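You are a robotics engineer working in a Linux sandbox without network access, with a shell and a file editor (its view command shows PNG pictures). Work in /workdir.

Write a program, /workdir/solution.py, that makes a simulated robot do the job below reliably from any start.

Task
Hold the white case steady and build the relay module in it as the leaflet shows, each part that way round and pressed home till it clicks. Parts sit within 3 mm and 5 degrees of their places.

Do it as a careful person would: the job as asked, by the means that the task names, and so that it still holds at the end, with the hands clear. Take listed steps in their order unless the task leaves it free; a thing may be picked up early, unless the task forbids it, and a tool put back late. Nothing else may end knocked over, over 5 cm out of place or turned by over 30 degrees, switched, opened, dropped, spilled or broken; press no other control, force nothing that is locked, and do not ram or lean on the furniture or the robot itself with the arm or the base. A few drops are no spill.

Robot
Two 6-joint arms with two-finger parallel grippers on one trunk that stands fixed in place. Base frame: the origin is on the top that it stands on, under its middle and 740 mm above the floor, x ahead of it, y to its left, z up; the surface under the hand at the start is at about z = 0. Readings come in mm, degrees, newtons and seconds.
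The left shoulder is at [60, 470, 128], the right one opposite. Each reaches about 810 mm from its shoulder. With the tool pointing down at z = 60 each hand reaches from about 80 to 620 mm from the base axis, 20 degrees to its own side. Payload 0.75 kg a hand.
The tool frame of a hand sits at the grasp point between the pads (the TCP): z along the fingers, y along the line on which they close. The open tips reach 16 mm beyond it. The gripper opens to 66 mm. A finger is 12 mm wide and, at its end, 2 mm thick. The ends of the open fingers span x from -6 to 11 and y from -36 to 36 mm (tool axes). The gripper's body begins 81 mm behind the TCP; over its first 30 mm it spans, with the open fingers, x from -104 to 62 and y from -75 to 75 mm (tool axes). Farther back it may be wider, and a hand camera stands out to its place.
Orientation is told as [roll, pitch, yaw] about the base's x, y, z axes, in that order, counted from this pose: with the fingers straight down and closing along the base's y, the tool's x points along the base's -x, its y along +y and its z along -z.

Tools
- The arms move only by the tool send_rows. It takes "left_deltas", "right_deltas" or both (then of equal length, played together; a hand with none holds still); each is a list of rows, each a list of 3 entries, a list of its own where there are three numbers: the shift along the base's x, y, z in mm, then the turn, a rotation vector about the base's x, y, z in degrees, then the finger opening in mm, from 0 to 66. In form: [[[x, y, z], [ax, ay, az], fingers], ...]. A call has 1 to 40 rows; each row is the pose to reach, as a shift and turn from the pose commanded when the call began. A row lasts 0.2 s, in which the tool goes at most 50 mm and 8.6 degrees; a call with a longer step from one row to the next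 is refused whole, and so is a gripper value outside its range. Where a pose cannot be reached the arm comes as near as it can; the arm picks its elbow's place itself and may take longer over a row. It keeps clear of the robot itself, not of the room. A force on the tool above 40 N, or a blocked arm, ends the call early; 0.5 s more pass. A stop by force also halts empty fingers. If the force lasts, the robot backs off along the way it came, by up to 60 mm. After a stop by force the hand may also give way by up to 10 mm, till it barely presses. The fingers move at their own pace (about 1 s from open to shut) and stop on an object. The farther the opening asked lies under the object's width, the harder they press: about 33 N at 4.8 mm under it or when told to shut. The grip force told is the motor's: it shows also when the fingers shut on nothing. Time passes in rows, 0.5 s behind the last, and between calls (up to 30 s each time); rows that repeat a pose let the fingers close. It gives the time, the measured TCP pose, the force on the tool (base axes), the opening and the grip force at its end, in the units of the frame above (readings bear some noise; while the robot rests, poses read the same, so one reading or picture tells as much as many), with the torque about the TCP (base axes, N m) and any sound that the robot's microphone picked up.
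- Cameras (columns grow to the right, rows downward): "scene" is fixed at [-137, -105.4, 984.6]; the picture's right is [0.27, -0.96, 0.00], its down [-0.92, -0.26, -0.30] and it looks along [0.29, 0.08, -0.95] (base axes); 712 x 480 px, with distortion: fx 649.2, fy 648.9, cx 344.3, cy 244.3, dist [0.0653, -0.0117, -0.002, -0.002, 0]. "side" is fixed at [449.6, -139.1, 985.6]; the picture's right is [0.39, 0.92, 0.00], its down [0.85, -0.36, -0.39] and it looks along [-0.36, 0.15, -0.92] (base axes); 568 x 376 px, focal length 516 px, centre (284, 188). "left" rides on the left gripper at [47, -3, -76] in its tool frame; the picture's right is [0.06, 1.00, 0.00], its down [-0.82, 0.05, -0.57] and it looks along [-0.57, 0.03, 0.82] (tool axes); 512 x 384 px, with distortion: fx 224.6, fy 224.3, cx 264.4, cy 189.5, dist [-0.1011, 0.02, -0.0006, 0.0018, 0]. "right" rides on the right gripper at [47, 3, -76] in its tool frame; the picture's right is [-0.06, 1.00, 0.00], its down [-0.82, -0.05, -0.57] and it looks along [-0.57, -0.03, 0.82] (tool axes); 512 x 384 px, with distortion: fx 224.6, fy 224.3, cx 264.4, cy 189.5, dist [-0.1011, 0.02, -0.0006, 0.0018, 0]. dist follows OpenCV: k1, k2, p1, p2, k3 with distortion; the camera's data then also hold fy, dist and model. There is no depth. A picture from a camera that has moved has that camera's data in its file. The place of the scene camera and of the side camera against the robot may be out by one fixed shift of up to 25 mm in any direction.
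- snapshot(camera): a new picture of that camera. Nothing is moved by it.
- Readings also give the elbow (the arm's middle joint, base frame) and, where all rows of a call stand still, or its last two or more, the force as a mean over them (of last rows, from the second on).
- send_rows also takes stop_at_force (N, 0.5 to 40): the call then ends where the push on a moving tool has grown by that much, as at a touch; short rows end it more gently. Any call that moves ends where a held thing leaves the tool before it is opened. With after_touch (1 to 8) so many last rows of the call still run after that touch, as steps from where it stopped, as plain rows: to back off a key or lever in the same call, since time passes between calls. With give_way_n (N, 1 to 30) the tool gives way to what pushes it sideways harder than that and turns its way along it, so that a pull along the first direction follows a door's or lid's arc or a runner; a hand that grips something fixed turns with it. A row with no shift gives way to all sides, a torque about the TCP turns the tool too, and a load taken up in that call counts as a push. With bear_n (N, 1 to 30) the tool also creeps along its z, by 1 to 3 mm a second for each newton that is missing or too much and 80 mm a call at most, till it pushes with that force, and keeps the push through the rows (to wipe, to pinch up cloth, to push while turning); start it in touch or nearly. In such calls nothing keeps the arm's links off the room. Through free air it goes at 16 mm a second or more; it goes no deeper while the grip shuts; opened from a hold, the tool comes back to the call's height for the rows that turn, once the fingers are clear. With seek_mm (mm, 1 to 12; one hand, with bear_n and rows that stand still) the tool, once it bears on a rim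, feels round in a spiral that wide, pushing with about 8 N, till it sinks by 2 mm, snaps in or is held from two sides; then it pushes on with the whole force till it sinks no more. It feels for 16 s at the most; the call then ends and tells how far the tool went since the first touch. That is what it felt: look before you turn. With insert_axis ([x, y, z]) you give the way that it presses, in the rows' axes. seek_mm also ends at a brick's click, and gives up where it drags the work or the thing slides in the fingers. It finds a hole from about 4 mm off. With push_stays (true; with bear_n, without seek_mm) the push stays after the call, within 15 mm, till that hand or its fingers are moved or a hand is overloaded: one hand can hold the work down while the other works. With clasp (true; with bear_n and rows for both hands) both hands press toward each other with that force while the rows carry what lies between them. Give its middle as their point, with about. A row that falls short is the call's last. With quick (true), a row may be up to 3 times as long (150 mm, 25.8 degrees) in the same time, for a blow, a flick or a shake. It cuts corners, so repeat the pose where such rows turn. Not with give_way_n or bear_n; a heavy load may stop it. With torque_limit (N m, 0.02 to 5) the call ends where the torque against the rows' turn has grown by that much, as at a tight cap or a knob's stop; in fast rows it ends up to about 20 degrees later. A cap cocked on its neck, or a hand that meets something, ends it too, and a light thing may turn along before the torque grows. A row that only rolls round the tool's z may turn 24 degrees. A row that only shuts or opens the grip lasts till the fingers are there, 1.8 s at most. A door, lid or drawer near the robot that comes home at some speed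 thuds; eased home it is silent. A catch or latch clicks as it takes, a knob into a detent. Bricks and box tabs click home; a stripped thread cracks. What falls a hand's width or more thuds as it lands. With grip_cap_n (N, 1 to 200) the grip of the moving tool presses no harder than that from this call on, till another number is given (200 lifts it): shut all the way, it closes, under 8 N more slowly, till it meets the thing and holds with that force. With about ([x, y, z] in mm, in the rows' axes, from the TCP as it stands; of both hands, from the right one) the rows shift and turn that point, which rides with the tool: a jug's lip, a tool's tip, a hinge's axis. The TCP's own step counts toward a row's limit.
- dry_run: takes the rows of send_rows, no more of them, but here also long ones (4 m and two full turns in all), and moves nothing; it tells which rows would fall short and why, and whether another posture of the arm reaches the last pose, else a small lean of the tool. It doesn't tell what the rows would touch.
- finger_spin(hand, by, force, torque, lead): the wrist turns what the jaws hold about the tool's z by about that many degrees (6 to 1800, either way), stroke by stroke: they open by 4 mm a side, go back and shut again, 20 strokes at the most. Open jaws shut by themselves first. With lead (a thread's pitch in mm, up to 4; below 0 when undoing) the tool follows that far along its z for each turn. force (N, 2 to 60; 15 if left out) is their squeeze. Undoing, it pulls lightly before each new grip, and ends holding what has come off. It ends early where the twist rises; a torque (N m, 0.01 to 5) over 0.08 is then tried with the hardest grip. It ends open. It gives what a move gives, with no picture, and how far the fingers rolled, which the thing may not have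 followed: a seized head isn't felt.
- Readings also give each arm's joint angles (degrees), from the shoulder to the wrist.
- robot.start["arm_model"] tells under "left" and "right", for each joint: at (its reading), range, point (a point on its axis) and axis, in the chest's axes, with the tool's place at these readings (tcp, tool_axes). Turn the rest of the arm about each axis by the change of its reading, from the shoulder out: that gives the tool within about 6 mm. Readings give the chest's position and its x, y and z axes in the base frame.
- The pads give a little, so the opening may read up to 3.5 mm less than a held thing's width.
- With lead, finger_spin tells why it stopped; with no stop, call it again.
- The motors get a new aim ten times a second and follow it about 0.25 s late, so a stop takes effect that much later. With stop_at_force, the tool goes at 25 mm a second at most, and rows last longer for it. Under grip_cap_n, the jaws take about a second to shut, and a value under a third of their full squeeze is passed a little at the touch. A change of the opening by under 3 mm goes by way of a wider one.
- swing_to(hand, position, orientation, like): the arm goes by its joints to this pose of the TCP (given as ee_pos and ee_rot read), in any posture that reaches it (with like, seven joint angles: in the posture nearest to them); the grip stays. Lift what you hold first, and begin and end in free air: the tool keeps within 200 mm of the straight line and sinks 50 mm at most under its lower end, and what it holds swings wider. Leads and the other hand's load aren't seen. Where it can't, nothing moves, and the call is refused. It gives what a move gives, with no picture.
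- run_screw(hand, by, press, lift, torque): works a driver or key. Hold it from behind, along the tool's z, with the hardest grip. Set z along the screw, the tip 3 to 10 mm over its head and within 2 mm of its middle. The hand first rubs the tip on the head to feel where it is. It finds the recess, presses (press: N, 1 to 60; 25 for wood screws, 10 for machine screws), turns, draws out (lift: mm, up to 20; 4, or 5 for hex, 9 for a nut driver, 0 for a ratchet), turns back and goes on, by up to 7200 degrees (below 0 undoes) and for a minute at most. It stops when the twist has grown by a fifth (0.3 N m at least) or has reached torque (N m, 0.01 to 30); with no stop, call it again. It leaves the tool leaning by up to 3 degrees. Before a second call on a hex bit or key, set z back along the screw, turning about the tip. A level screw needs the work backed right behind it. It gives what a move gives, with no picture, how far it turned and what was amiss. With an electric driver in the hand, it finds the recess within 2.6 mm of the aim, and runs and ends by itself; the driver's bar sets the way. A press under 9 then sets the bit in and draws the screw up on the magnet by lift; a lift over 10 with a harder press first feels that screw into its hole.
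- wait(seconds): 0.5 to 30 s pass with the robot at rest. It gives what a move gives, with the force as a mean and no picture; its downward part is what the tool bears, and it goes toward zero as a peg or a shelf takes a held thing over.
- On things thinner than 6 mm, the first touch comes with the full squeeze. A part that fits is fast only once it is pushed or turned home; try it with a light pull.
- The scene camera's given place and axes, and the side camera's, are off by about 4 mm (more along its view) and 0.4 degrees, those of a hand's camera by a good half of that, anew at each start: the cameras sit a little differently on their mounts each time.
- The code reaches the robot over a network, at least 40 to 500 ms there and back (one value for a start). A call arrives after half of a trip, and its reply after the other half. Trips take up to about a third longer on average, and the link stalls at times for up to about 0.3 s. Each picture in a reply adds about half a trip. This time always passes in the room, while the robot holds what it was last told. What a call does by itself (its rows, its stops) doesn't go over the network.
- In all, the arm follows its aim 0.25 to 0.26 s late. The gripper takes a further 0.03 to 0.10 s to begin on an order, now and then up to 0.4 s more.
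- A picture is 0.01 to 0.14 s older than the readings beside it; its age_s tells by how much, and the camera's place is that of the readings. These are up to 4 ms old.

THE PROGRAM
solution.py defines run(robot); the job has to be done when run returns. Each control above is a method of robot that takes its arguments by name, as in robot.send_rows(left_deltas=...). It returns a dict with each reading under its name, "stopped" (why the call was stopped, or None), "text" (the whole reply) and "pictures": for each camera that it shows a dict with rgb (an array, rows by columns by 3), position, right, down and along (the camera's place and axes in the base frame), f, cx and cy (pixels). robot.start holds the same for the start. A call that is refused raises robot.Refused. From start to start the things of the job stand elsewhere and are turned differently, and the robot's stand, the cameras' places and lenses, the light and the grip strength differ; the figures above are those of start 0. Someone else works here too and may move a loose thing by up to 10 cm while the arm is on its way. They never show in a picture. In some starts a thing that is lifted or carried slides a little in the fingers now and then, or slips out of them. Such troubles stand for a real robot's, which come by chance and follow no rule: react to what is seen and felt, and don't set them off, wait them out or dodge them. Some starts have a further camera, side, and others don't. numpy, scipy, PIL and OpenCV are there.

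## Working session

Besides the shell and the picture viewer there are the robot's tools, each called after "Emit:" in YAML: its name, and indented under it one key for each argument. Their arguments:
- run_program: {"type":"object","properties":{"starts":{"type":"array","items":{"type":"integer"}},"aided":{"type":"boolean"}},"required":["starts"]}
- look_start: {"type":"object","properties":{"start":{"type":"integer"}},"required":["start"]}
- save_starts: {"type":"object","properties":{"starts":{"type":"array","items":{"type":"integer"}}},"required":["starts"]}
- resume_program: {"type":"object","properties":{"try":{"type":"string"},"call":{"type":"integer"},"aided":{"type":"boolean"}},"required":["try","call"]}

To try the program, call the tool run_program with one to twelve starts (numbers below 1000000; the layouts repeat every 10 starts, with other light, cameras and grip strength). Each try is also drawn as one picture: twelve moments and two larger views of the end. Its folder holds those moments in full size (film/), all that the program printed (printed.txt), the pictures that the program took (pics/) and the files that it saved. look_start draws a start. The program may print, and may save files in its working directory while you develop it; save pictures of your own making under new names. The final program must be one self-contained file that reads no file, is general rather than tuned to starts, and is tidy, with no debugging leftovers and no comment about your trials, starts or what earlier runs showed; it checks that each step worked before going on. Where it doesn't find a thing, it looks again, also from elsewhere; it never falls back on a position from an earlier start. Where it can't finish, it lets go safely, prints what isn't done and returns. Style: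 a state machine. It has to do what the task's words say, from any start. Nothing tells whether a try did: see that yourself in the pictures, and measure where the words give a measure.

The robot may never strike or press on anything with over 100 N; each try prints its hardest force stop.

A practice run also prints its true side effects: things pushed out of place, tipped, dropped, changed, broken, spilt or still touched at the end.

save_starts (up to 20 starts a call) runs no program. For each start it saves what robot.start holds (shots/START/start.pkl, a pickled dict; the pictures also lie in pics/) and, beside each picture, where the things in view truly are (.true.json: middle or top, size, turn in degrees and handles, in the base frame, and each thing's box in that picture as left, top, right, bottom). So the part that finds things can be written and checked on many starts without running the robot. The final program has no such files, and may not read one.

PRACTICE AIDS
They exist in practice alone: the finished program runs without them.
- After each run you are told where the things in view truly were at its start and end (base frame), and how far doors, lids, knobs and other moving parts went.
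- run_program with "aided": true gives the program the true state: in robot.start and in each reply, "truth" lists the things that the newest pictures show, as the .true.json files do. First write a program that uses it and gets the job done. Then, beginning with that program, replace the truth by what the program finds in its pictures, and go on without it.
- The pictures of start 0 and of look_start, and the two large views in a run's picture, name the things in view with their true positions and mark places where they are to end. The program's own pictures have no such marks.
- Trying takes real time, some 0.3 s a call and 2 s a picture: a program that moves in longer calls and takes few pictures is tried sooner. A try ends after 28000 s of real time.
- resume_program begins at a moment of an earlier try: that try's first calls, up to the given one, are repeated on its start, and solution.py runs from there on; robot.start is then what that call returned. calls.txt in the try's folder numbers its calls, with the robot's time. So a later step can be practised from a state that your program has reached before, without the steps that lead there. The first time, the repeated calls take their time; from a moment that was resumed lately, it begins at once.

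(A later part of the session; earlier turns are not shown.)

```bash
cd /workdir; cat src/f_arm.py; cat src/g_things.py
```

```text
# ----------------------------------------------------------------------------
# Moving: each joint sticks until its aim is beyond a band round where it stands.
# ----------------------------------------------------------------------------

USUAL_DROOP = np.array([0, -0.5, 0.2, 0, 0, 0])
STIFFNESS = np.array([2.7, 4.6, 4.8, 1.1, 2.5, 0.28])  # N m a degree


def bend(hand, joints, force):
    """How far the joints give under a force on the pads."""
    lever = tcp_at(hand, joints)[:3, :3] @ PAD[:3, 3]
    return jacobian(hand, joints).T @ np.r_[np.degrees(force), np.cross(lever, force)] / 1000 / STIFFNESS


class Trouble(Exception):
    """A step did not go as it should."""


class Arm:
    """One arm. Its joints and pose are what it reads, put right by the joints' offsets; its aim is as sent."""

    def __init__(self, hand, link):
        self.hand, self.link = hand, link
        self.opening, self.offsets, self.droop = OPEN, np.zeros(6), USUAL_DROOP
        self.given_mount = self.mount = None
        self.read(link.reply)
        self.aim, self.adrift = self.read_pose, True

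    @property
    def joints(self):
        return self.reading + self.offsets

    @property
    def pose(self):
        return tcp_at(self.hand, self.joints)

    def read(self, reply):
        pose = shift(*reply[self.hand + '_ee_pos'])
        pose[:3, :3] = Rotation.from_euler('xyz', reply[self.hand + '_ee_rot'], degrees=True).as_matrix()
        self.reading = np.delete(np.array(reply[self.hand + '_joint angles'], float), 2)
        self.read_pose = pose @ FINGERS_DOWN
        rates, error = jacobian(self.hand, self.reading), step_between(tcp_at(self.hand, self.reading), self.read_pose)
        self.reading += np.linalg.solve(rates.T @ rates + 2 * np.eye(6), rates.T @ error)
        self.gap = reply[self.hand + '_opening']
        self.force = np.array(reply.get(self.hand + '_mean force', reply[self.hand + '_contact_force']))

    def solve(self, pose):
        return joints_for(self.hand, pose, self.reading)

    def band(self):
        """Half the friction band of each joint; the shoulder's grows with the arm's reach."""
        _, fore, wrist, _ = links(self.hand, self.joints)
        reach = sum(norm((frame[:3, 3] - shoulder(self.hand))[:2]) for frame in (fore, wrist)) / 600
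        return np.array([0.12, 0.42 + 0.5 * reach, 0.34, 0.12, 0.12, 0.1])

    def lead(self):
        """How far each joint's aim is ahead of it."""
        aimed = self.solve(self.aim)
        return self.droop.copy() if aimed is None else wrapped(aimed - self.reading)

    def play(self, poses, opening=None, free=True, heading=None, **options):
        """Sends the aim through poses, one a row."""
        if opening is not None:
            self.opening = float(np.clip(opening, 0, OPEN))
        before = self.reading
        reply = self.link.send({self: poses}, **options)
        if 'out of reach' in reply['text']:
            self.aim = tcp_at(self.hand, self.reading + self.droop)
        elif free and not reply['stopped']:
            lead, band, moved = self.lead(), self.band(), self.reading - before
            sliding = np.sign(moved if heading is None else heading) * (np.abs(moved) > 0.25)
            self.droop = np.where(sliding, lead - sliding * band, np.clip(self.droop, lead - band, lead + band))
        return reply

    def grip(self, opening, **options):
        return self.play([self.aim], opening, free=False, **options)

    def aim_at(self, aim, speed=8.0, rest=0, **options):
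        """Takes the aim to a pose in short, even rows."""
        step = step_between(self.aim, aim)
        count = min(int(np.ceil(max(norm(step[:3]) / speed, norm(step[3:]) / 3, 1))), 36)
        rows = [stepped(self.aim, step * k / count) for k in range(1, count + 1)]
        return self.play(rows + [aim] * rest, **options)

    def aim_for(self, goal, slack=0.0):
        """The aim that just draws the arm to the goal.

        Wrist joints that are within slack degrees stay, and the stiffer joints make up for them.
        """
        wanted = self.solve(goal)
        if wanted is None:
            raise Trouble(f'the {self.hand} arm cannot reach its goal')
        error = wrapped(wanted - self.joints)
        stays = (np.abs(error) < slack) & (np.arange(6) >= 3)
        if stays.any():
            rates = jacobian(self.hand, self.joints)[:3]
            error[:3] += np.linalg.solve(rates[:, :3], rates[:, stays] @ error[stays])
        pull = np.clip(error / [0.02, 0.1, 0.04, 0.1, 0.1, 0.1], -1, 1)
        lead = np.where(stays, self.lead(), error + self.droop + pull * self.band())
        return tcp_at(self.hand, self.reading + lead)

    def relax(self):
        """Takes any push off the hand."""
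        aim = self.aim_for(self.pose)
        if norm(step_between(self.aim, aim)) > 1:
            self.aim_at(aim, free=False)

    def aim_to_push(self, goal, force):
        """The aim that draws the arm to the goal and there makes its pads push with a force."""
        joints = self.line(goal)[-1]
        onward = np.linalg.solve(jacobian(self.hand, joints), np.r_[unit(force), 0, 0, 0])
        leads = self.droop + self.band() * np.clip(onward / 0.03, -1, 1) + bend(self.hand, joints, force)
        return tcp_at(self.hand, joints - self.offsets + leads)

    def aim_to_stand(self, joints, force):
        """The aim that keeps the arm in a posture and makes its pads push with a force."""
        return tcp_at(self.hand, joints - self.offsets + self.droop + bend(self.hand, joints, force))

    def settle(self, goal, tolerance=0.5, axis=(0, 0, 1), tries=5):
        """Brings the arm to a goal nearby; it may be farther off along the axis than across it."""
        for _ in range(tries):
            error = step_between(self.pose, goal)
            along = error[:3] @ axis
            if max(norm(error[:3] - along * np.array(axis)), abs(along) / 2.5, norm(error[3:]) / 2.5) < tolerance:
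                return True
            self.check(self.aim_at(self.aim_for(goal, slack=0.5), rest=1))
        return False

    def check(self, reply):
        if reply['stopped'] or 'out of reach' in reply['text']:
            raise Trouble(f'the {self.hand} arm was held up: {reply["stopped"] or "out of reach"}')
        return reply

    def line(self, goal):
        """Postures along a straight way of the TCP."""
        step = step_between(self.pose, goal)
        count = int(max(norm(step[:3]) / 3, norm(step[3:]), 1)) + 1
        path = [self.joints]
        for share in np.arange(1, count + 1) / count:
            path.append(joints_for(self.hand, stepped(self.pose, step * share), path[-1]))
            if path[-1] is None:
                raise Trouble(f'the {self.hand} arm cannot reach its goal')

    def swing(self, joints):
        """Goes to a posture nearby by the joints; this also makes the aim known exactly."""
        aimed = joints - self.offsets + USUAL_DROOP
        pose = tcp_at(self.hand, aimed)
        angles = Rotation.from_matrix((pose @ FINGERS_DOWN)[:3, :3]).as_euler('xyz', degrees=True)
        reply = self.link.call('swing_to', hand=self.hand, position=pose[:3, 3].tolist(), orientation=angles.tolist(),
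                               like=np.insert(aimed, 2, 0).tolist())
        self.adrift = 'is now the measured' in reply['text']
        self.aim, self.droop = self.read_pose if self.adrift else pose, USUAL_DROOP
        self.check(reply)

    def travel(self, path, opening=None):
        """Runs along a path; where the wrist lies straight, poses do not tell its posture, so there it swings."""
        straight = np.abs(path[:, 4]) < 10
        straight[0] |= self.adrift
        while straight.any() and not straight[straight.argmax():].all():
            first = straight.argmax()
            last = first + straight[first:].argmin()
            if first > 1:
                self.follow(path[:first], opening)
            self.swing(path[last])
            path, straight = np.r_[[self.joints], path[last:]], np.r_[False, straight[last:]]
        self.follow(path, opening)

    def follow(self, path, opening=None, speed=30.0, **options):
        """Runs along closely spaced postures, easing in and out."""
        heading = np.gradient(path, axis=0)
        pulls = np.clip(heading / (0.05 * np.abs(heading).max() + 1e-9), -1, 1)
        aims = tcp_at(self.hand, path - self.offsets + self.droop + self.band() * pulls)
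        ending = np.trunc(pulls[-8:].mean(axis=0) * 1.1)
        steps = [step_between(a, b) for a, b in zip([self.aim, *aims], aims)]
        cost = np.cumsum([max(norm(s[:3]) / speed, norm(s[3:]) / 6.0, 1e-6) for s in steps])
        rows, done = [], 0.0
        while done < cost[-1] - 1e-6:
            done = min(done + min(1.0, 0.4 + 0.6 * done, 0.2 + 0.5 * (cost[-1] - done)), cost[-1])
            k = min(np.searchsorted(cost, done), len(aims) - 1)
            before = cost[k - 1] if k else 0.0
            rows.append(stepped(aims[k - 1] if k else self.aim, steps[k] * (done - before) / (cost[k] - before)))
        while len(rows) > 40:
            self.check(self.play(rows[:40], opening, free=False))
            rows = rows[40:]
        return self.check(self.play(rows, opening, heading=ending, **options))

    def slide(self, goal, opening=None, speed=14.0, **options):
        return self.follow(self.line(goal), opening, speed, **options)

    def rise(self, height):
        """Goes straight up, as far as the arm reaches."""
        for share in (1, 0.7, 0.4) if height > 5 else ():
            goal = shift(z=share * height) @ self.pose
            if reachable(self.hand, goal, self.joints) is not None:
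                return self.slide(goal)


class Link:
    """The robot's controls, keeping both arms' readings up to date."""

    def __init__(self, robot):
        self.robot, self.reply = robot, robot.start
        self.arms = {hand: Arm(hand, self) for hand in HANDS}
        self.fixed_cameras = [camera for camera in ('scene', 'side') if camera in robot.start['pictures']]
        self.clicks = self.pops = 0

    def send(self, aims, **options):
        """Sends the aims of one arm or both through poses, one a row."""
        for arm, poses in aims.items():
            steps = [step_between(arm.aim, pose) for pose in poses]
            options[arm.hand + '_deltas'] = [[s[:3].tolist(), s[3:].tolist(), arm.opening] for s in steps]
        reply = self.call('send_rows', **options)
        for arm, poses in aims.items():
            arm.aim = poses[-1]
            if 'is now the measured' in reply['text']:
                arm.aim, arm.droop, arm.adrift = arm.read_pose, USUAL_DROOP, True
            arm.adrift |= 'out of reach' in reply['text']
        return reply

    def ramp(self, aims, speed=5.0, rest=1):
        """Takes the aims of both arms to poses nearby, in step."""
        steps = {arm: step_between(arm.aim, aim) for arm, aim in aims.items()}
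        count = int(np.clip(max(max(norm(s[:3]) / speed, norm(s[3:]) / 3) for s in steps.values()) + 1, 1, 36))
        shares = np.minimum(np.arange(1, count + rest + 1) / count, 1)
        return self.send({arm: [stepped(arm.aim, step * share) for share in shares] for arm, step in steps.items()})

    def call(self, control, **arguments):
        try:
            reply = getattr(self.robot, control)(**arguments)
        except self.robot.Refused as refusal:
            raise Trouble(f'{control} was refused: {refusal}')
        if 'left_ee_pos' in reply:
            self.reply = reply
            for arm in self.arms.values():
                arm.read(reply)
        heard = str(reply.get('heard'))
        self.clicks += heard.count('snap') + heard.count('click')
        self.pops += heard.count('pop')
        return reply
# ----------------------------------------------------------------------------
# The things of the job, and the leaflet's steps. A thing's x is the case's long
# axis, away from the red corner; its y points to the back; z is up.
# ----------------------------------------------------------------------------

DOWN, TO_BACK, TO_FRONT = np.array([0.0, 0, -1]), np.array([0.0, 1, 0]), np.array([0.0, -1, 0])
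BOARD_Z = 8.0
SOCKET_Z = BOARD_Z + 4.4
HOOD_Z = BOARD_Z + 1.6
PLUG_Z = BOARD_Z + 7.5
RAIL_HEIGHT = 12.0

TRAY_PLACES = {'orange relay 1': (-71.2, 30), 'blue relay 1': (-23.2, 30), 'blue relay 2': (24.8, 30),
               'orange relay 2': (72.8, 30), 'radio': (-75, -30), 'converter': (-31, -30),
               'fuse': (7, -30), 'display': (67, -30)}


@dataclass
class Grip:
    """Where the fingers take a thing, in its frame."""
    width: float
    opening: float       # before and after the hold
    middle: tuple        # x and y of the pads
    tips_z: float
    yaws: tuple          # directions in which the hand may face
    pitches: tuple       # leans of the hand, the best first

    def grasps(self):
        """Every grasp, with a small cost for being less handy."""
        return [(grasp_pose(self, yaw, pitch), 0.03 * rank) for yaw in self.yaws for rank, pitch in enumerate(self.pitches)]

    def is_met_by(self, gap):
        return abs(gap - self.width + 1) < 3.5


@dataclass
class Step:
    """One part's way home, in the case's frame."""
    name: str
    kind: str
    hand: str
    home: np.ndarray
    axis: np.ndarray
    depth: float         # from meeting the rim to home

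    @property
    def is_sideways(self):
        return self.axis is not DOWN

    @property
    def hides_case(self):
        return self.kind in ('board', 'hood')

    def short_of_home(self, gap):
        return shift(*-self.axis * gap) @ self.home


LEANS = (0, -6, -12, -18, -24, -30, -36, 8, 16, 24)
GRIPS = {
    'left ear': Grip(24, 44, (-94, 0), 5.0, (0, 180), (-45, -50, -40, -54, -34, -28, -22, -15, 15, 22, 28, 34)),
    'right ear': Grip(24, 44, (94, 0), 5.0, (180, 0), (-45, -50, -40, -54, -34, -28, -22, -15, 15, 22, 28, 34)),
    'board': Grip(14, 30, (5.6, 0), 14.0, (90, -90), LEANS + (30,)),
    'hood': Grip(56, 66, (0, 0), 26.0, (0, 180), LEANS + (30,)),
    'orange': Grip(29, 43, (0, 0), 17.0, (0, 180), LEANS),
    'blue': Grip(29, 43, (0, 0), 17.0, (0, 180), LEANS),
    'converter': Grip(32, 46, (0, 0), 15.0, (0, 180), LEANS),
    'radio': Grip(32, 46, (0, 0), 17.0, (0, 180), LEANS),
    'fuse': Grip(22, 36, (0, 0), 15.0, (0, 180), LEANS),
    'display': Grip(38, 52, (0, 0), 9.5, (0, 180), LEANS),
    'plug': Grip(22, 36, (0, -5), 4.0, (90, -90), LEANS),
}
PINS = [Grip(0, 0, (x, y), 48.0, tuple(range(-180, 180, 30)), (-32, -45, 32, 45, -56, 56))
        for x in (-68, -45, -25, -5) for y in (-17, 17)]
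STEPS = (
    [Step('board', 'board', 'left', shift(z=BOARD_Z), DOWN, 14 - BOARD_Z)]
    + [Step(name, name.split()[0], 'right', shift(x, 0, SOCKET_Z), DOWN, 5.5)
       for name, x in (('orange relay 1', -63), ('blue relay 1', -46), ('blue relay 2', -29),
                       ('orange relay 2', -12), ('converter', 27), ('fuse', 63), ('radio', 46))]
    + [Step('hood', 'hood', 'left', shift(z=HOOD_Z), DOWN, 36),
       Step('display', 'display', 'right', shift(36, 0, HOOD_Z + 41), DOWN, 7)]
    + [Step(f'front plug {k + 1}', 'plug', 'right', upright(x, -47.3, PLUG_Z, 0), TO_BACK, 8)
       for k, x in enumerate((-36, 36))]
    + [Step(f'back plug {k + 1}', 'plug', 'right', upright(x, 47.3, PLUG_Z, 180), TO_FRONT, 8)
       for k, x in enumerate((-36, 36))])

BULKS = {
    'case': [(-80, 80, -46, 46, 0, 14), (-102, 102, -12, 12, 0, 14)],
    'board': [(-76.5, 76.5, -42.5, 42.5, 0, 1.6), (-72.5, 71, -18, 18, 0, 10.1), (-1.4, 12.6, -20, 20, 0, 31.7)]
    + [(x - 13, x + 13, y - 7, y + 7, 0, 20.4) for x in (-36, 36) for y in (-35.5, 35.5)],
    'rails': [(-50, 50, -48, 48, 0, 12)],
}


def grasp_pose(grip, yaw, pitch):
    """The tool's pose in the thing's frame."""
    tool = pointing((0, 0, 0), yaw, pitch)
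    pad, corners = apply(tool, [3.0, 0, 10]), apply(tool, [[-1.8, 0, 16], [8.4, 0, 16]])
    return shift(grip.middle[0] - pad[0], grip.middle[1] - pad[1], grip.tips_z - corners[:, 2].min()) @ tool


class Thing:
    """A thing lies by itself, sits in another, or is held by an arm: its host."""

    def __init__(self, name, kind, place=None, host=None):
        self.name, self.kind, self.shape = name, kind, SHAPES.get(kind)
        self.floor = RAIL_HEIGHT if kind == 'board' else 0.0
        self.put(host, place)

    def put(self, host, place):
        self.host, self.place = host, place
        self.seen, self.site, self.astray = {}, None, False

    def fall(self):
        """It has left the hand, and has to be looked for below it."""
        pose = self.pose()
        self.put(None, upright(*pose[:2, 3], 0, yaw_of(pose)))
        self.floor, self.astray = 0.0, True

    def pose(self, arm=None):
        """Its pose; for an arm, as that arm's camera last saw it."""
        if isinstance(self.host, Thing):
            return self.host.pose(arm) @ self.place
        if self.host:
            return self.host.pose @ self.place
        return self.seen[arm].pose() if arm in self.seen else self.place

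    def root(self):
        return self.host.root() if isinstance(self.host, Thing) else self

    def bulk(self):
        if self.kind in BULKS:
            return [(np.array(b[::2], float), np.array(b[1::2], float)) for b in BULKS[self.kind]]
        return [(self.shape.low, self.shape.high)]

    def boxes(self):
        if self.kind == 'leaflet':
            sheet = self.pose() @ shift(0, -96, 0) @ turn(x=62)
            return [(sheet, np.array([-210.0, 0, -120]), np.array([210.0, 300, 0]))]
        return [(self.pose(), low, high) for low, high in self.bulk()]

    def balls(self):
        """Balls that fill it, in its host's frame."""
        found = []
        for low, high in self.bulk():
            radius = np.clip((high - low).min() / 2, 5, 12)
            inset = np.minimum(0.75 * radius, (high - low) / 2)
            ticks = [np.linspace(a, b, int(np.ceil((b - a) / 28)) + 1) for a, b in zip(low + inset, high - inset)]
            found += [[*centre, radius] for centre in itertools.product(*ticks)]
        return placed(self.place, np.array(found))
```

```bash
cd /workdir; cat src/e_kin.py src/g_world.py src/a_geom.py
```

```text
# ----------------------------------------------------------------------------
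# Arms: kinematics, the room they take, and ways round obstacles.
# ----------------------------------------------------------------------------

HANDS = ('left', 'right')
FINGERS_DOWN = np.diag([-1.0, 1.0, -1.0, 1.0])
UPPER_ARM, FOREARM, WRIST_TO_TCP = np.array([59.55, 0.0, 300.0]), 300.0, 199.7
JOINT_LOW = np.array([-170.0, -60.0, 12.0, -150.0, -100.0, -172.0])
JOINT_HIGH = np.array([170.0, 68.0, 172.0, 150.0, 123.0, 172.0])
OPEN = 66.0
PAD = shift(3, 0, 10)


def mirror(hand):
    return 1.0 if hand == 'right' else -1.0


def shoulder(hand):
    return np.array([60.0, -470.0 * mirror(hand), 128.0])


def hinge(axis, angles):
    """Turns about a coordinate axis, for any array of angles."""
    angles = np.radians(angles)
    poses = np.zeros(np.shape(angles) + (4, 4)) + np.eye(4)
    i, j = (axis + 1) % 3, (axis + 2) % 3
    poses[..., i, i] = poses[..., j, j] = np.cos(angles)
    poses[..., j, i], poses[..., i, j] = np.sin(angles), -np.sin(angles)
    return poses


def links(hand, joints):
    """Frames of the upper arm, the forearm, the wrist and the TCP, for one posture or many."""
    sign, angle = mirror(hand), np.asarray(joints, float).T
    upper = shift(*shoulder(hand)) @ hinge(2, sign * angle[0]) @ hinge(1, angle[1])
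    fore = upper @ shift(*UPPER_ARM) @ hinge(1, angle[2] - 90) @ hinge(0, sign * angle[3])
    wrist = fore @ shift(FOREARM) @ hinge(1, angle[4])
    return upper, fore, wrist, wrist @ hinge(0, sign * angle[5]) @ shift(WRIST_TO_TCP) @ hinge(1, 90)


def tcp_at(hand, joints):
    return links(hand, joints)[3]


def joints_for(hand, pose, near=np.zeros(6)):
    """Joint angles for a TCP pose, elbow up, the forearm rolled as in near; None if too far."""
    sign = mirror(hand)
    wrist = pose[:3, 3] - WRIST_TO_TCP * pose[:3, 2] - shoulder(hand)
    upper, reach = norm(UPPER_ARM), norm(wrist)
    if not 20 < reach < upper + FOREARM - 0.1:
        return None
    offset = np.arctan2(UPPER_ARM[0], UPPER_ARM[2])
    at_shoulder = np.arccos((upper ** 2 + reach ** 2 - FOREARM ** 2) / (2 * upper * reach))
    at_elbow = np.arccos((upper ** 2 + FOREARM ** 2 - reach ** 2) / (2 * upper * FOREARM))
    pan, lean, bend = np.degrees([np.arctan2(wrist[1], wrist[0]),
                                  np.arctan2(norm(wrist[:2]), wrist[2]) - at_shoulder - offset,
                                  np.pi - at_elbow + offset])
    rest = (inverse(turn(z=pan) @ turn(y=lean + bend - 90)) @ pose @ turn(y=-90))[:3, :3]
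    roll, pitch, spin = np.degrees([np.arctan2(rest[1, 0], -rest[2, 0]),
                                    np.arccos(np.clip(rest[0, 0], -1, 1)),
                                    np.arctan2(rest[0, 1], rest[0, 2])])
    joints = np.array([sign * pan, lean, bend, sign * roll, pitch, sign * spin])
    if abs(wrapped(joints[3] - near[3])) > 90:
        joints[3:] = wrapped(joints[3] + 180), -pitch, wrapped(joints[5] + 180)
    return joints


def reachable(hand, pose, near=np.zeros(6)):
    """Joint angles for a pose, if they lie within the joints' working ranges."""
    joints = joints_for(hand, pose, near)
    return joints if joints is not None and ((joints > JOINT_LOW) & (joints < JOINT_HIGH)).all() else None


def postures_for(hand, poses, near=np.zeros(6)):
    """Joint angles for the poses in turn, as far as they can be reached."""
    return list(itertools.takewhile(lambda joints: joints is not None, (reachable(hand, pose, near) for pose in poses)))


def jacobian(hand, joints):
    """TCP shift (mm) and turn (degrees) for a degree of each joint."""
    here = tcp_at(hand, joints)
    return np.stack([step_between(here, there) / 0.01 for there in tcp_at(hand, joints + 0.01 * np.eye(6))], axis=1)


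def pointing(position, yaw=0.0, pitch=0.0, roll=0.0):
    """A TCP pose with the fingers down, then leant in its own axes."""
    return shift(*position) @ turn(z=yaw) @ FINGERS_DOWN @ turn(y=pitch) @ turn(x=roll)


def beads(first, last, count):
    """Balls (x, y, z, radius) in a row."""
    return np.linspace(first, last, count)


def twins(*balls):
    """Balls with their mirror images across y."""
    return np.r_[np.array(balls, float), np.array(balls) * [1, -1, 1, 1]]


UPPER_BALLS = np.r_[beads([0, 0, 100, 28], [0, 0, 260, 28], 5), beads([0, 0, 300, 36], [60, 0, 300, 36], 3)]
FORE_BALLS = np.r_[beads([45, 0, 0, 28], [150, 0, 0, 26], 4), [[186, 0, 0, 33], [258, 0, -14, 32]],
                   twins([229, 23, -3, 31], [262, 9, 10, 22], [298, 11, 3, 24])]
WRIST_BALLS = twins([9, 10, -3, 23], [37, 10, 11, 26], [58, 11, 16, 23], [42, 7, -19, 20])
HAND_BALLS = np.r_[beads([10, -64, -94, 15], [10, 64, -94, 15], 7), beads([-11, -65, -94, 15], [-11, 65, -94, 15], 7),
                   [[0, 0, -130, 32], [-42, 0, -122, 18], [50, 0, -81, 14], [32, 0, -98, 12]],
                   twins([-78, 7, -121, 14], [-98, 12, -112, 15])]
TIP_BALLS = np.array([[x, y, z, r] for z, y, r, xs in ((14.5, 1.5, 1.5, (-0.3, 6.9)), (10.5, 1.5, 1.5, (-1.5, 7.6)),
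                                                       (6, 2, 2, (-2.3, 7.8)), (1, 3, 3, (-2.8, 7.7)),
                                                       (-6, 4.5, 4.5, (-3.5, 7.5)), (-16, 8, 7.5, (-4, 7)))
                      for x in xs])
ROOT_BALLS = np.array([[-6, 14, -33, 12], [9, 14, -33, 12], [-8, 22, -55, 17], [10, 22, -55, 18]], float)


def both_fingers(balls, opening):
    return twins(*balls + [0, opening / 2, 0, 0])


def hand_balls(opening):
    return np.r_[HAND_BALLS, both_fingers(np.r_[TIP_BALLS, ROOT_BALLS], opening)]


def placed(frames, balls):
    """Balls carried into the base frame by one frame or many."""
    centres = balls[:, :3] @ np.swapaxes(frames[..., :3, :3], -1, -2) + frames[..., None, :3, 3]
    return np.concatenate([centres, np.broadcast_to(balls[:, 3:], centres.shape[:-1] + (1,))], axis=-1)


def arm_balls(hand, joints, tool_balls):
    groups = UPPER_BALLS, FORE_BALLS, WRIST_BALLS, tool_balls
    return np.concatenate([placed(frame, balls) for frame, balls in zip(links(hand, joints), groups)], axis=-2)


POST_BALLS = np.r_[[[0, 0, 14, 50], [0, 0, 36, 49], [0, 0, 74, 40]], beads([-10, 0, 115, 23], [-198, 0, 640, 23], 24)]
BASE_BALLS = np.array([[60 + x, y, z, r] for y in (-470, 470)
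                       for x, z, r in ((0, 15, 66), (0, 60, 66), (0, 130, 60), (-140, 30, 70))])
SHOULDER_BALLS = twins([60, 470, 128, 135])
NO_BALLS = np.zeros((0, 4))
BASE_PLATES = [(shift(60, y) @ turn(z=yaw), np.array([-98.0, -41, 0]), np.array([98.0, 41, 12]))
               for y in (-470, 470) for yaw in (0, 45, 90, 135)]
WALL_Y = 605.0
MARGIN, ARM_GAP = 25.0, 8.0
WAYS_OUT = [unit(np.array([0.0, 0, 1]))] + [unit(np.array([np.cos(angle), np.sin(angle), rise]))
                                            for rise in (2.5, 0.9, 0.15) for angle in np.radians(np.arange(0, 360, 45))]


def ball_gaps(balls, others):
    nearest = (cdist(balls[..., :3].reshape(-1, 3), others[:, :3]) - others[:, 3]).min(axis=1, initial=np.inf)
    return nearest.reshape(balls.shape[:-1]) - balls[..., 3]


def box_gaps(balls, boxes):
    centres, gaps = balls[..., :3].reshape(-1, 3).T.copy(), np.inf
    for pose, low, high in boxes:
        local = pose[:3, :3].T @ (centres - apply(pose, (low + high) / 2)[:, None])
        beyond = np.abs(local) - (high - low)[:, None] / 2
        gaps = np.minimum(gaps, np.sqrt((np.maximum(beyond, 0) ** 2).sum(axis=0)) + np.minimum(beyond.max(axis=0), 0))
    return (gaps - balls[..., 3].ravel()).reshape(balls.shape[:-1])


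class Room:
    """What one arm, with what it holds, has to keep clear of."""

    def __init__(self, hand, tool_balls, boxes, balls=NO_BALLS, load_balls=NO_BALLS):
        self.hand, self.tool_balls, self.loaded = hand, np.r_[tool_balls, load_balls], len(load_balls)
        self.boxes, self.balls = BASE_PLATES + boxes, np.r_[POST_BALLS, BASE_BALLS, balls]

    def clearance(self, postures):
        """The least gap in mm for each posture."""
        whole = arm_balls(self.hand, np.atleast_2d(postures), self.tool_balls)
        upper_arm, balls = np.split(whole, [len(UPPER_BALLS)], axis=1)
        gripper = whole[:, -len(self.tool_balls):]
        gaps = np.minimum(np.minimum(ball_gaps(balls, self.balls), box_gaps(balls, self.boxes)),
                          balls[..., 2] - balls[..., 3])
        if self.loaded:
            gaps[:, -self.loaded:] = np.minimum(gaps[:, -self.loaded:], ball_gaps(balls[:, -self.loaded:], SHOULDER_BALLS))
        own = np.linalg.norm(gripper[:, :, None, :3] - upper_arm[:, None, :, :3], axis=-1)
        own = own - gripper[:, :, None, 3] - upper_arm[:, None, :, 3]
        return np.min([gaps.min(axis=1), (WALL_Y - whole[..., 1] - whole[..., 3]).min(axis=1), own.min(axis=(1, 2))],
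                      axis=0)

    def way_out(self, start, margin=MARGIN):
        """Postures that lead from a tight spot to where there is more room, upward where that will do."""
        path, lengths = [start], np.arange(6, 73, 6)
        for _ in range(3):
            here, pose, best = self.clearance(path[-1])[0], tcp_at(self.hand, path[-1]), (1.0, [])
            for way in WAYS_OUT if here < margin - 2 else ():
                leg = postures_for(self.hand, [shift(*way * length) @ pose for length in lengths], path[-1])
                gaps = self.clearance([path[-1], *leg])
                dips = np.maximum.accumulate(np.maximum(min(here, 12) - gaps, 0))
                gains = np.minimum(gaps, margin) - here - 8 * dips - np.r_[0, lengths][:len(gaps)] * (0.16 - 0.14 * way[2])
                best = max(best, (gains.max(), leg[:gains.argmax()]), key=lambda pair: pair[0])
            path += best[1]
        return path

    def route(self, start, goal):
        """Postures from start to goal: out of any tight spot, through free air, and in again."""
        out, back = self.way_out(start), self.way_out(goal)
        for first, last, margin in ((out, back, MARGIN), ([start], [goal], MARGIN), (out, back, MARGIN / 2)):
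            corners = self.crossing(first[-1], last[-1], margin)
            if corners is not None:
                return spaced([*first, *corners, *last[::-1]])
        return None

    def crossing(self, start, goal, margin):
        """Corners of a way from start to goal that keeps the margin, or as much of it as the two ends allow."""
        ends = np.minimum(self.clearance([start, goal]) - 2, margin)
        random = np.random.default_rng(1)

        def raised(joints, height):
            pose = shift(*random.normal(size=2) * height / 4, height) @ tcp_at(self.hand, joints)
            found = reachable(self.hand, pose, joints)
            return joints if found is None or abs(found[5] - joints[5]) > 90 else found

        def is_free(path):
            spots = tcp_at(self.hand, path)[:, :3, 3]
            away = np.linalg.norm(spots[:, None] - spots[[0, -1]], axis=2)
            needed = np.minimum((ends + 0.15 * away).min(axis=1), margin)
            return all((self.clearance(path[k::5]) >= needed[k::5]).all() for k in range(min(5, len(path))))

        for attempt in range(160):
            heights = random.uniform(0.3, 1, size=2) * min(40 + 15 * attempt, 260)
            corners = [raised(start, heights[0]), raised(goal, heights[1])] if attempt else []
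            if attempt > 12 and attempt % 2:
                middle = np.mean(corners, axis=0) + random.normal(size=6) * [15, 10, 10, 8, 15, 50]
                corners.insert(1, np.clip(middle, JOINT_LOW, JOINT_HIGH))
            if is_free(spaced([start, *corners, goal])):
                return corners
        return None


def spaced(corners):
    """Postures at most 1.5 degrees apart along straight lines between the corners."""
    rates = np.array([1, 1, 1, 0.6, 0.6, 0.4]) / 1.5
    return np.concatenate([corners[:1]] + [np.linspace(a, b, int(np.abs((b - a) * rates).max()) + 2)[1:]
                                           for a, b in zip(corners, corners[1:])])
# ----------------------------------------------------------------------------
# The chart: things stand upright on the table and stay put, so their sightings
# tell both where they are and how far the joints and the fixed cameras are off.
# ----------------------------------------------------------------------------

JOINT_DOUBT = [1.5, 1.0, 1.0, 1.5, 2.2, 2.5]
CAMERA_DOUBT = [4, 4, 4, 0.4, 0.4, 0.4]
SOURCES = ('left', 'right', 'scene', 'side')
DOUBTS = np.r_[JOINT_DOUBT, JOINT_DOUBT, CAMERA_DOUBT, CAMERA_DOUBT, 14, 14, 14]


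class Sighting:
    """The pose of a thing in one view."""

    def __init__(self, view, in_camera):
        self.eye, self.in_camera = view.eye, in_camera
        self.rates = np.stack([step_between(self.pose(), self.eye.pose(0.1 * nudge) @ in_camera) / 0.1
                               for nudge in np.eye(len(self.eye.unknowns))], axis=1)

    def pose(self):
        return self.eye.pose() @ self.in_camera


class Eye:
    """Where a camera was when it took a picture, by the chart as it stands."""

    def __init__(self, chart, source, given, arm=None):
        self.chart, self.source, self.given, self.arm = chart, source, given, arm
        self.reading = arm.reading if arm else None
        first = 6 * SOURCES.index(source)
        self.unknowns = list(range(first, first + 6)) + ([] if arm else [24, 25, 26])

    def pose(self, nudge=0.0):
        errors = self.chart.errors[self.unknowns] + nudge
        if self.arm:
            return tcp_at(self.source, self.reading + errors) @ self.arm.mount
        return shift(*errors[6:]) @ self.given @ from_twist(errors[:6])


@dataclass
class Site:
    """One stay of a thing on the table."""
    pose: np.ndarray
    size: float
    sightings: list


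class Chart:
    def __init__(self, arms):
        self.arms, self.errors, self.sites = arms, np.zeros(len(DOUBTS)), []

    def confirm(self, thing, sighting):
        """Takes in a sighting that agrees with a thing's site, instead of older ones from much the same posture."""
        eye, site, cost = sighting.eye, thing.site, self.improve()
        errors, poses, older = self.errors.copy(), [other.pose.copy() for other in self.sites], site.sightings
        site.sightings = [sighting] + older
        self.improve()
        agrees = self.improve() < cost + 30
        if agrees:
            site.sightings = [sighting] + [old for old in older if old.eye.source != eye.source
                                           or (eye.arm and np.abs(old.eye.reading - eye.reading).max() > 15)]
        else:
            self.errors, site.sightings = errors, older
            for other, pose in zip(self.sites, poses):
                other.pose[:] = pose
        self.improve()
        return agrees

    def add(self, thing, sighting):
        """Takes in any sighting; where it does not agree, the thing gets a new site."""
        if thing.site is None or not self.confirm(thing, sighting):
            pose = sighting.pose()
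            thing.put(None, upright(*pose[:2, 3], thing.floor, yaw_of(pose)))
            thing.site = Site(thing.place, norm(thing.shape.high - thing.shape.low), [sighting])
            self.sites.append(thing.site)
            self.improve()

    def equations(self, site, sighting):
        """A sighting's misfit, and its change with the errors and with the site, all in units of doubt."""
        eye, seen = sighting.eye, sighting.pose()
        ray = seen[:3, 3] - eye.pose()[:3, 3]
        smallness = norm(ray) / site.size
        along = np.outer(unit(ray), unit(ray))
        weight = np.diag([0, 0, 0, 1 / (0.8 + smallness), 1 / (0.8 + smallness), 1 / (0.8 + 0.2 * smallness)])
        weight[:3, :3] = (np.eye(3) - along) / 2.5 + along / (2.5 + 0.005 * smallness * norm(ray))
        return weight @ step_between(site.pose, seen), weight @ sighting.rates, -weight[:, [0, 1, 5]]

    def improve(self):
        """One step of least squares; gives the misfit that is left."""
        count = len(DOUBTS) + 3 * len(self.sites)
        rows, sides = [np.eye(len(DOUBTS), count) / DOUBTS[:, None]], [-self.errors / DOUBTS]
        for k, site in enumerate(self.sites):
            for sighting in site.sightings:
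                misfit, by_errors, by_site = self.equations(site, sighting)
                rows.append(np.zeros((6, count)))
                rows[-1][:, sighting.eye.unknowns] = by_errors
                rows[-1][:, len(DOUBTS) + 3 * k:len(DOUBTS) + 3 * k + 3] = by_site
                sides.append(-misfit)
        rows, sides = np.concatenate(rows), np.concatenate(sides)
        change = np.linalg.lstsq(rows, sides, rcond=None)[0]
        self.errors += change[:len(DOUBTS)]
        for site, (x, y, yaw) in zip(self.sites, change[len(DOUBTS):].reshape(-1, 3)):
            site.pose[:] = stepped(site.pose, np.array([x, y, 0, 0, 0, yaw]))
        for k, hand in enumerate(HANDS):
            self.arms[hand].offsets = self.errors[6 * k:6 * k + 6].copy()
        return norm(rows @ change - sides) ** 2
import itertools
from contextlib import contextmanager
from dataclasses import dataclass
from enum import Enum

import cv2
import numpy as np
from scipy.spatial import ConvexHull, cKDTree
from scipy.spatial.distance import cdist
from scipy.spatial.transform import Rotation

# ----------------------------------------------------------------------------
# Poses: 4 x 4 matrices in mm; angles in degrees.
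# ----------------------------------------------------------------------------


def shift(x=0.0, y=0.0, z=0.0):
    pose = np.eye(4)
    pose[:3, 3] = x, y, z
    return pose


def turn(x=0.0, y=0.0, z=0.0):
    pose = np.eye(4)
    pose[:3, :3] = cv2.Rodrigues(np.radians([float(x), float(y), float(z)]))[0]
    return pose


def inverse(pose):
    back = np.eye(4)
    back[:3, :3] = pose[:3, :3].T
    back[:3, 3] = -pose[:3, :3].T @ pose[:3, 3]
    return back


def apply(pose, points):
    return np.asarray(points, float) @ pose[:3, :3].T + pose[:3, 3]


def from_twist(twist):
    """The pose of a shift and a rotation vector, given as six numbers."""
    return shift(*twist[:3]) @ turn(*twist[3:])


def to_twist(pose):
    return np.r_[pose[:3, 3], Rotation.from_matrix(pose[:3, :3]).as_rotvec(degrees=True)]


def step_between(start, end):
    """Shift and turn from one pose to another, in the axes they are given in."""
    angles = Rotation.from_matrix(end[:3, :3] @ start[:3, :3].T).as_rotvec(degrees=True)
    return np.r_[end[:3, 3] - start[:3, 3], angles]


def stepped(pose, step):
    return shift(*(pose[:3, 3] + step[:3])) @ turn(*step[3:]) @ shift(*-pose[:3, 3]) @ pose


def yaw_of(pose):
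    return np.degrees(np.arctan2(pose[1, 0], pose[0, 0]))


def tilt_of(pose):
    return np.degrees(np.arccos(np.clip(pose[2, 2], -1, 1)))


def wrapped(angle):
    return (angle + 180) % 360 - 180


def upright(x, y, z, yaw):
    return shift(x, y, z) @ turn(z=yaw)


def norm(vector):
    return float(np.linalg.norm(vector))
```

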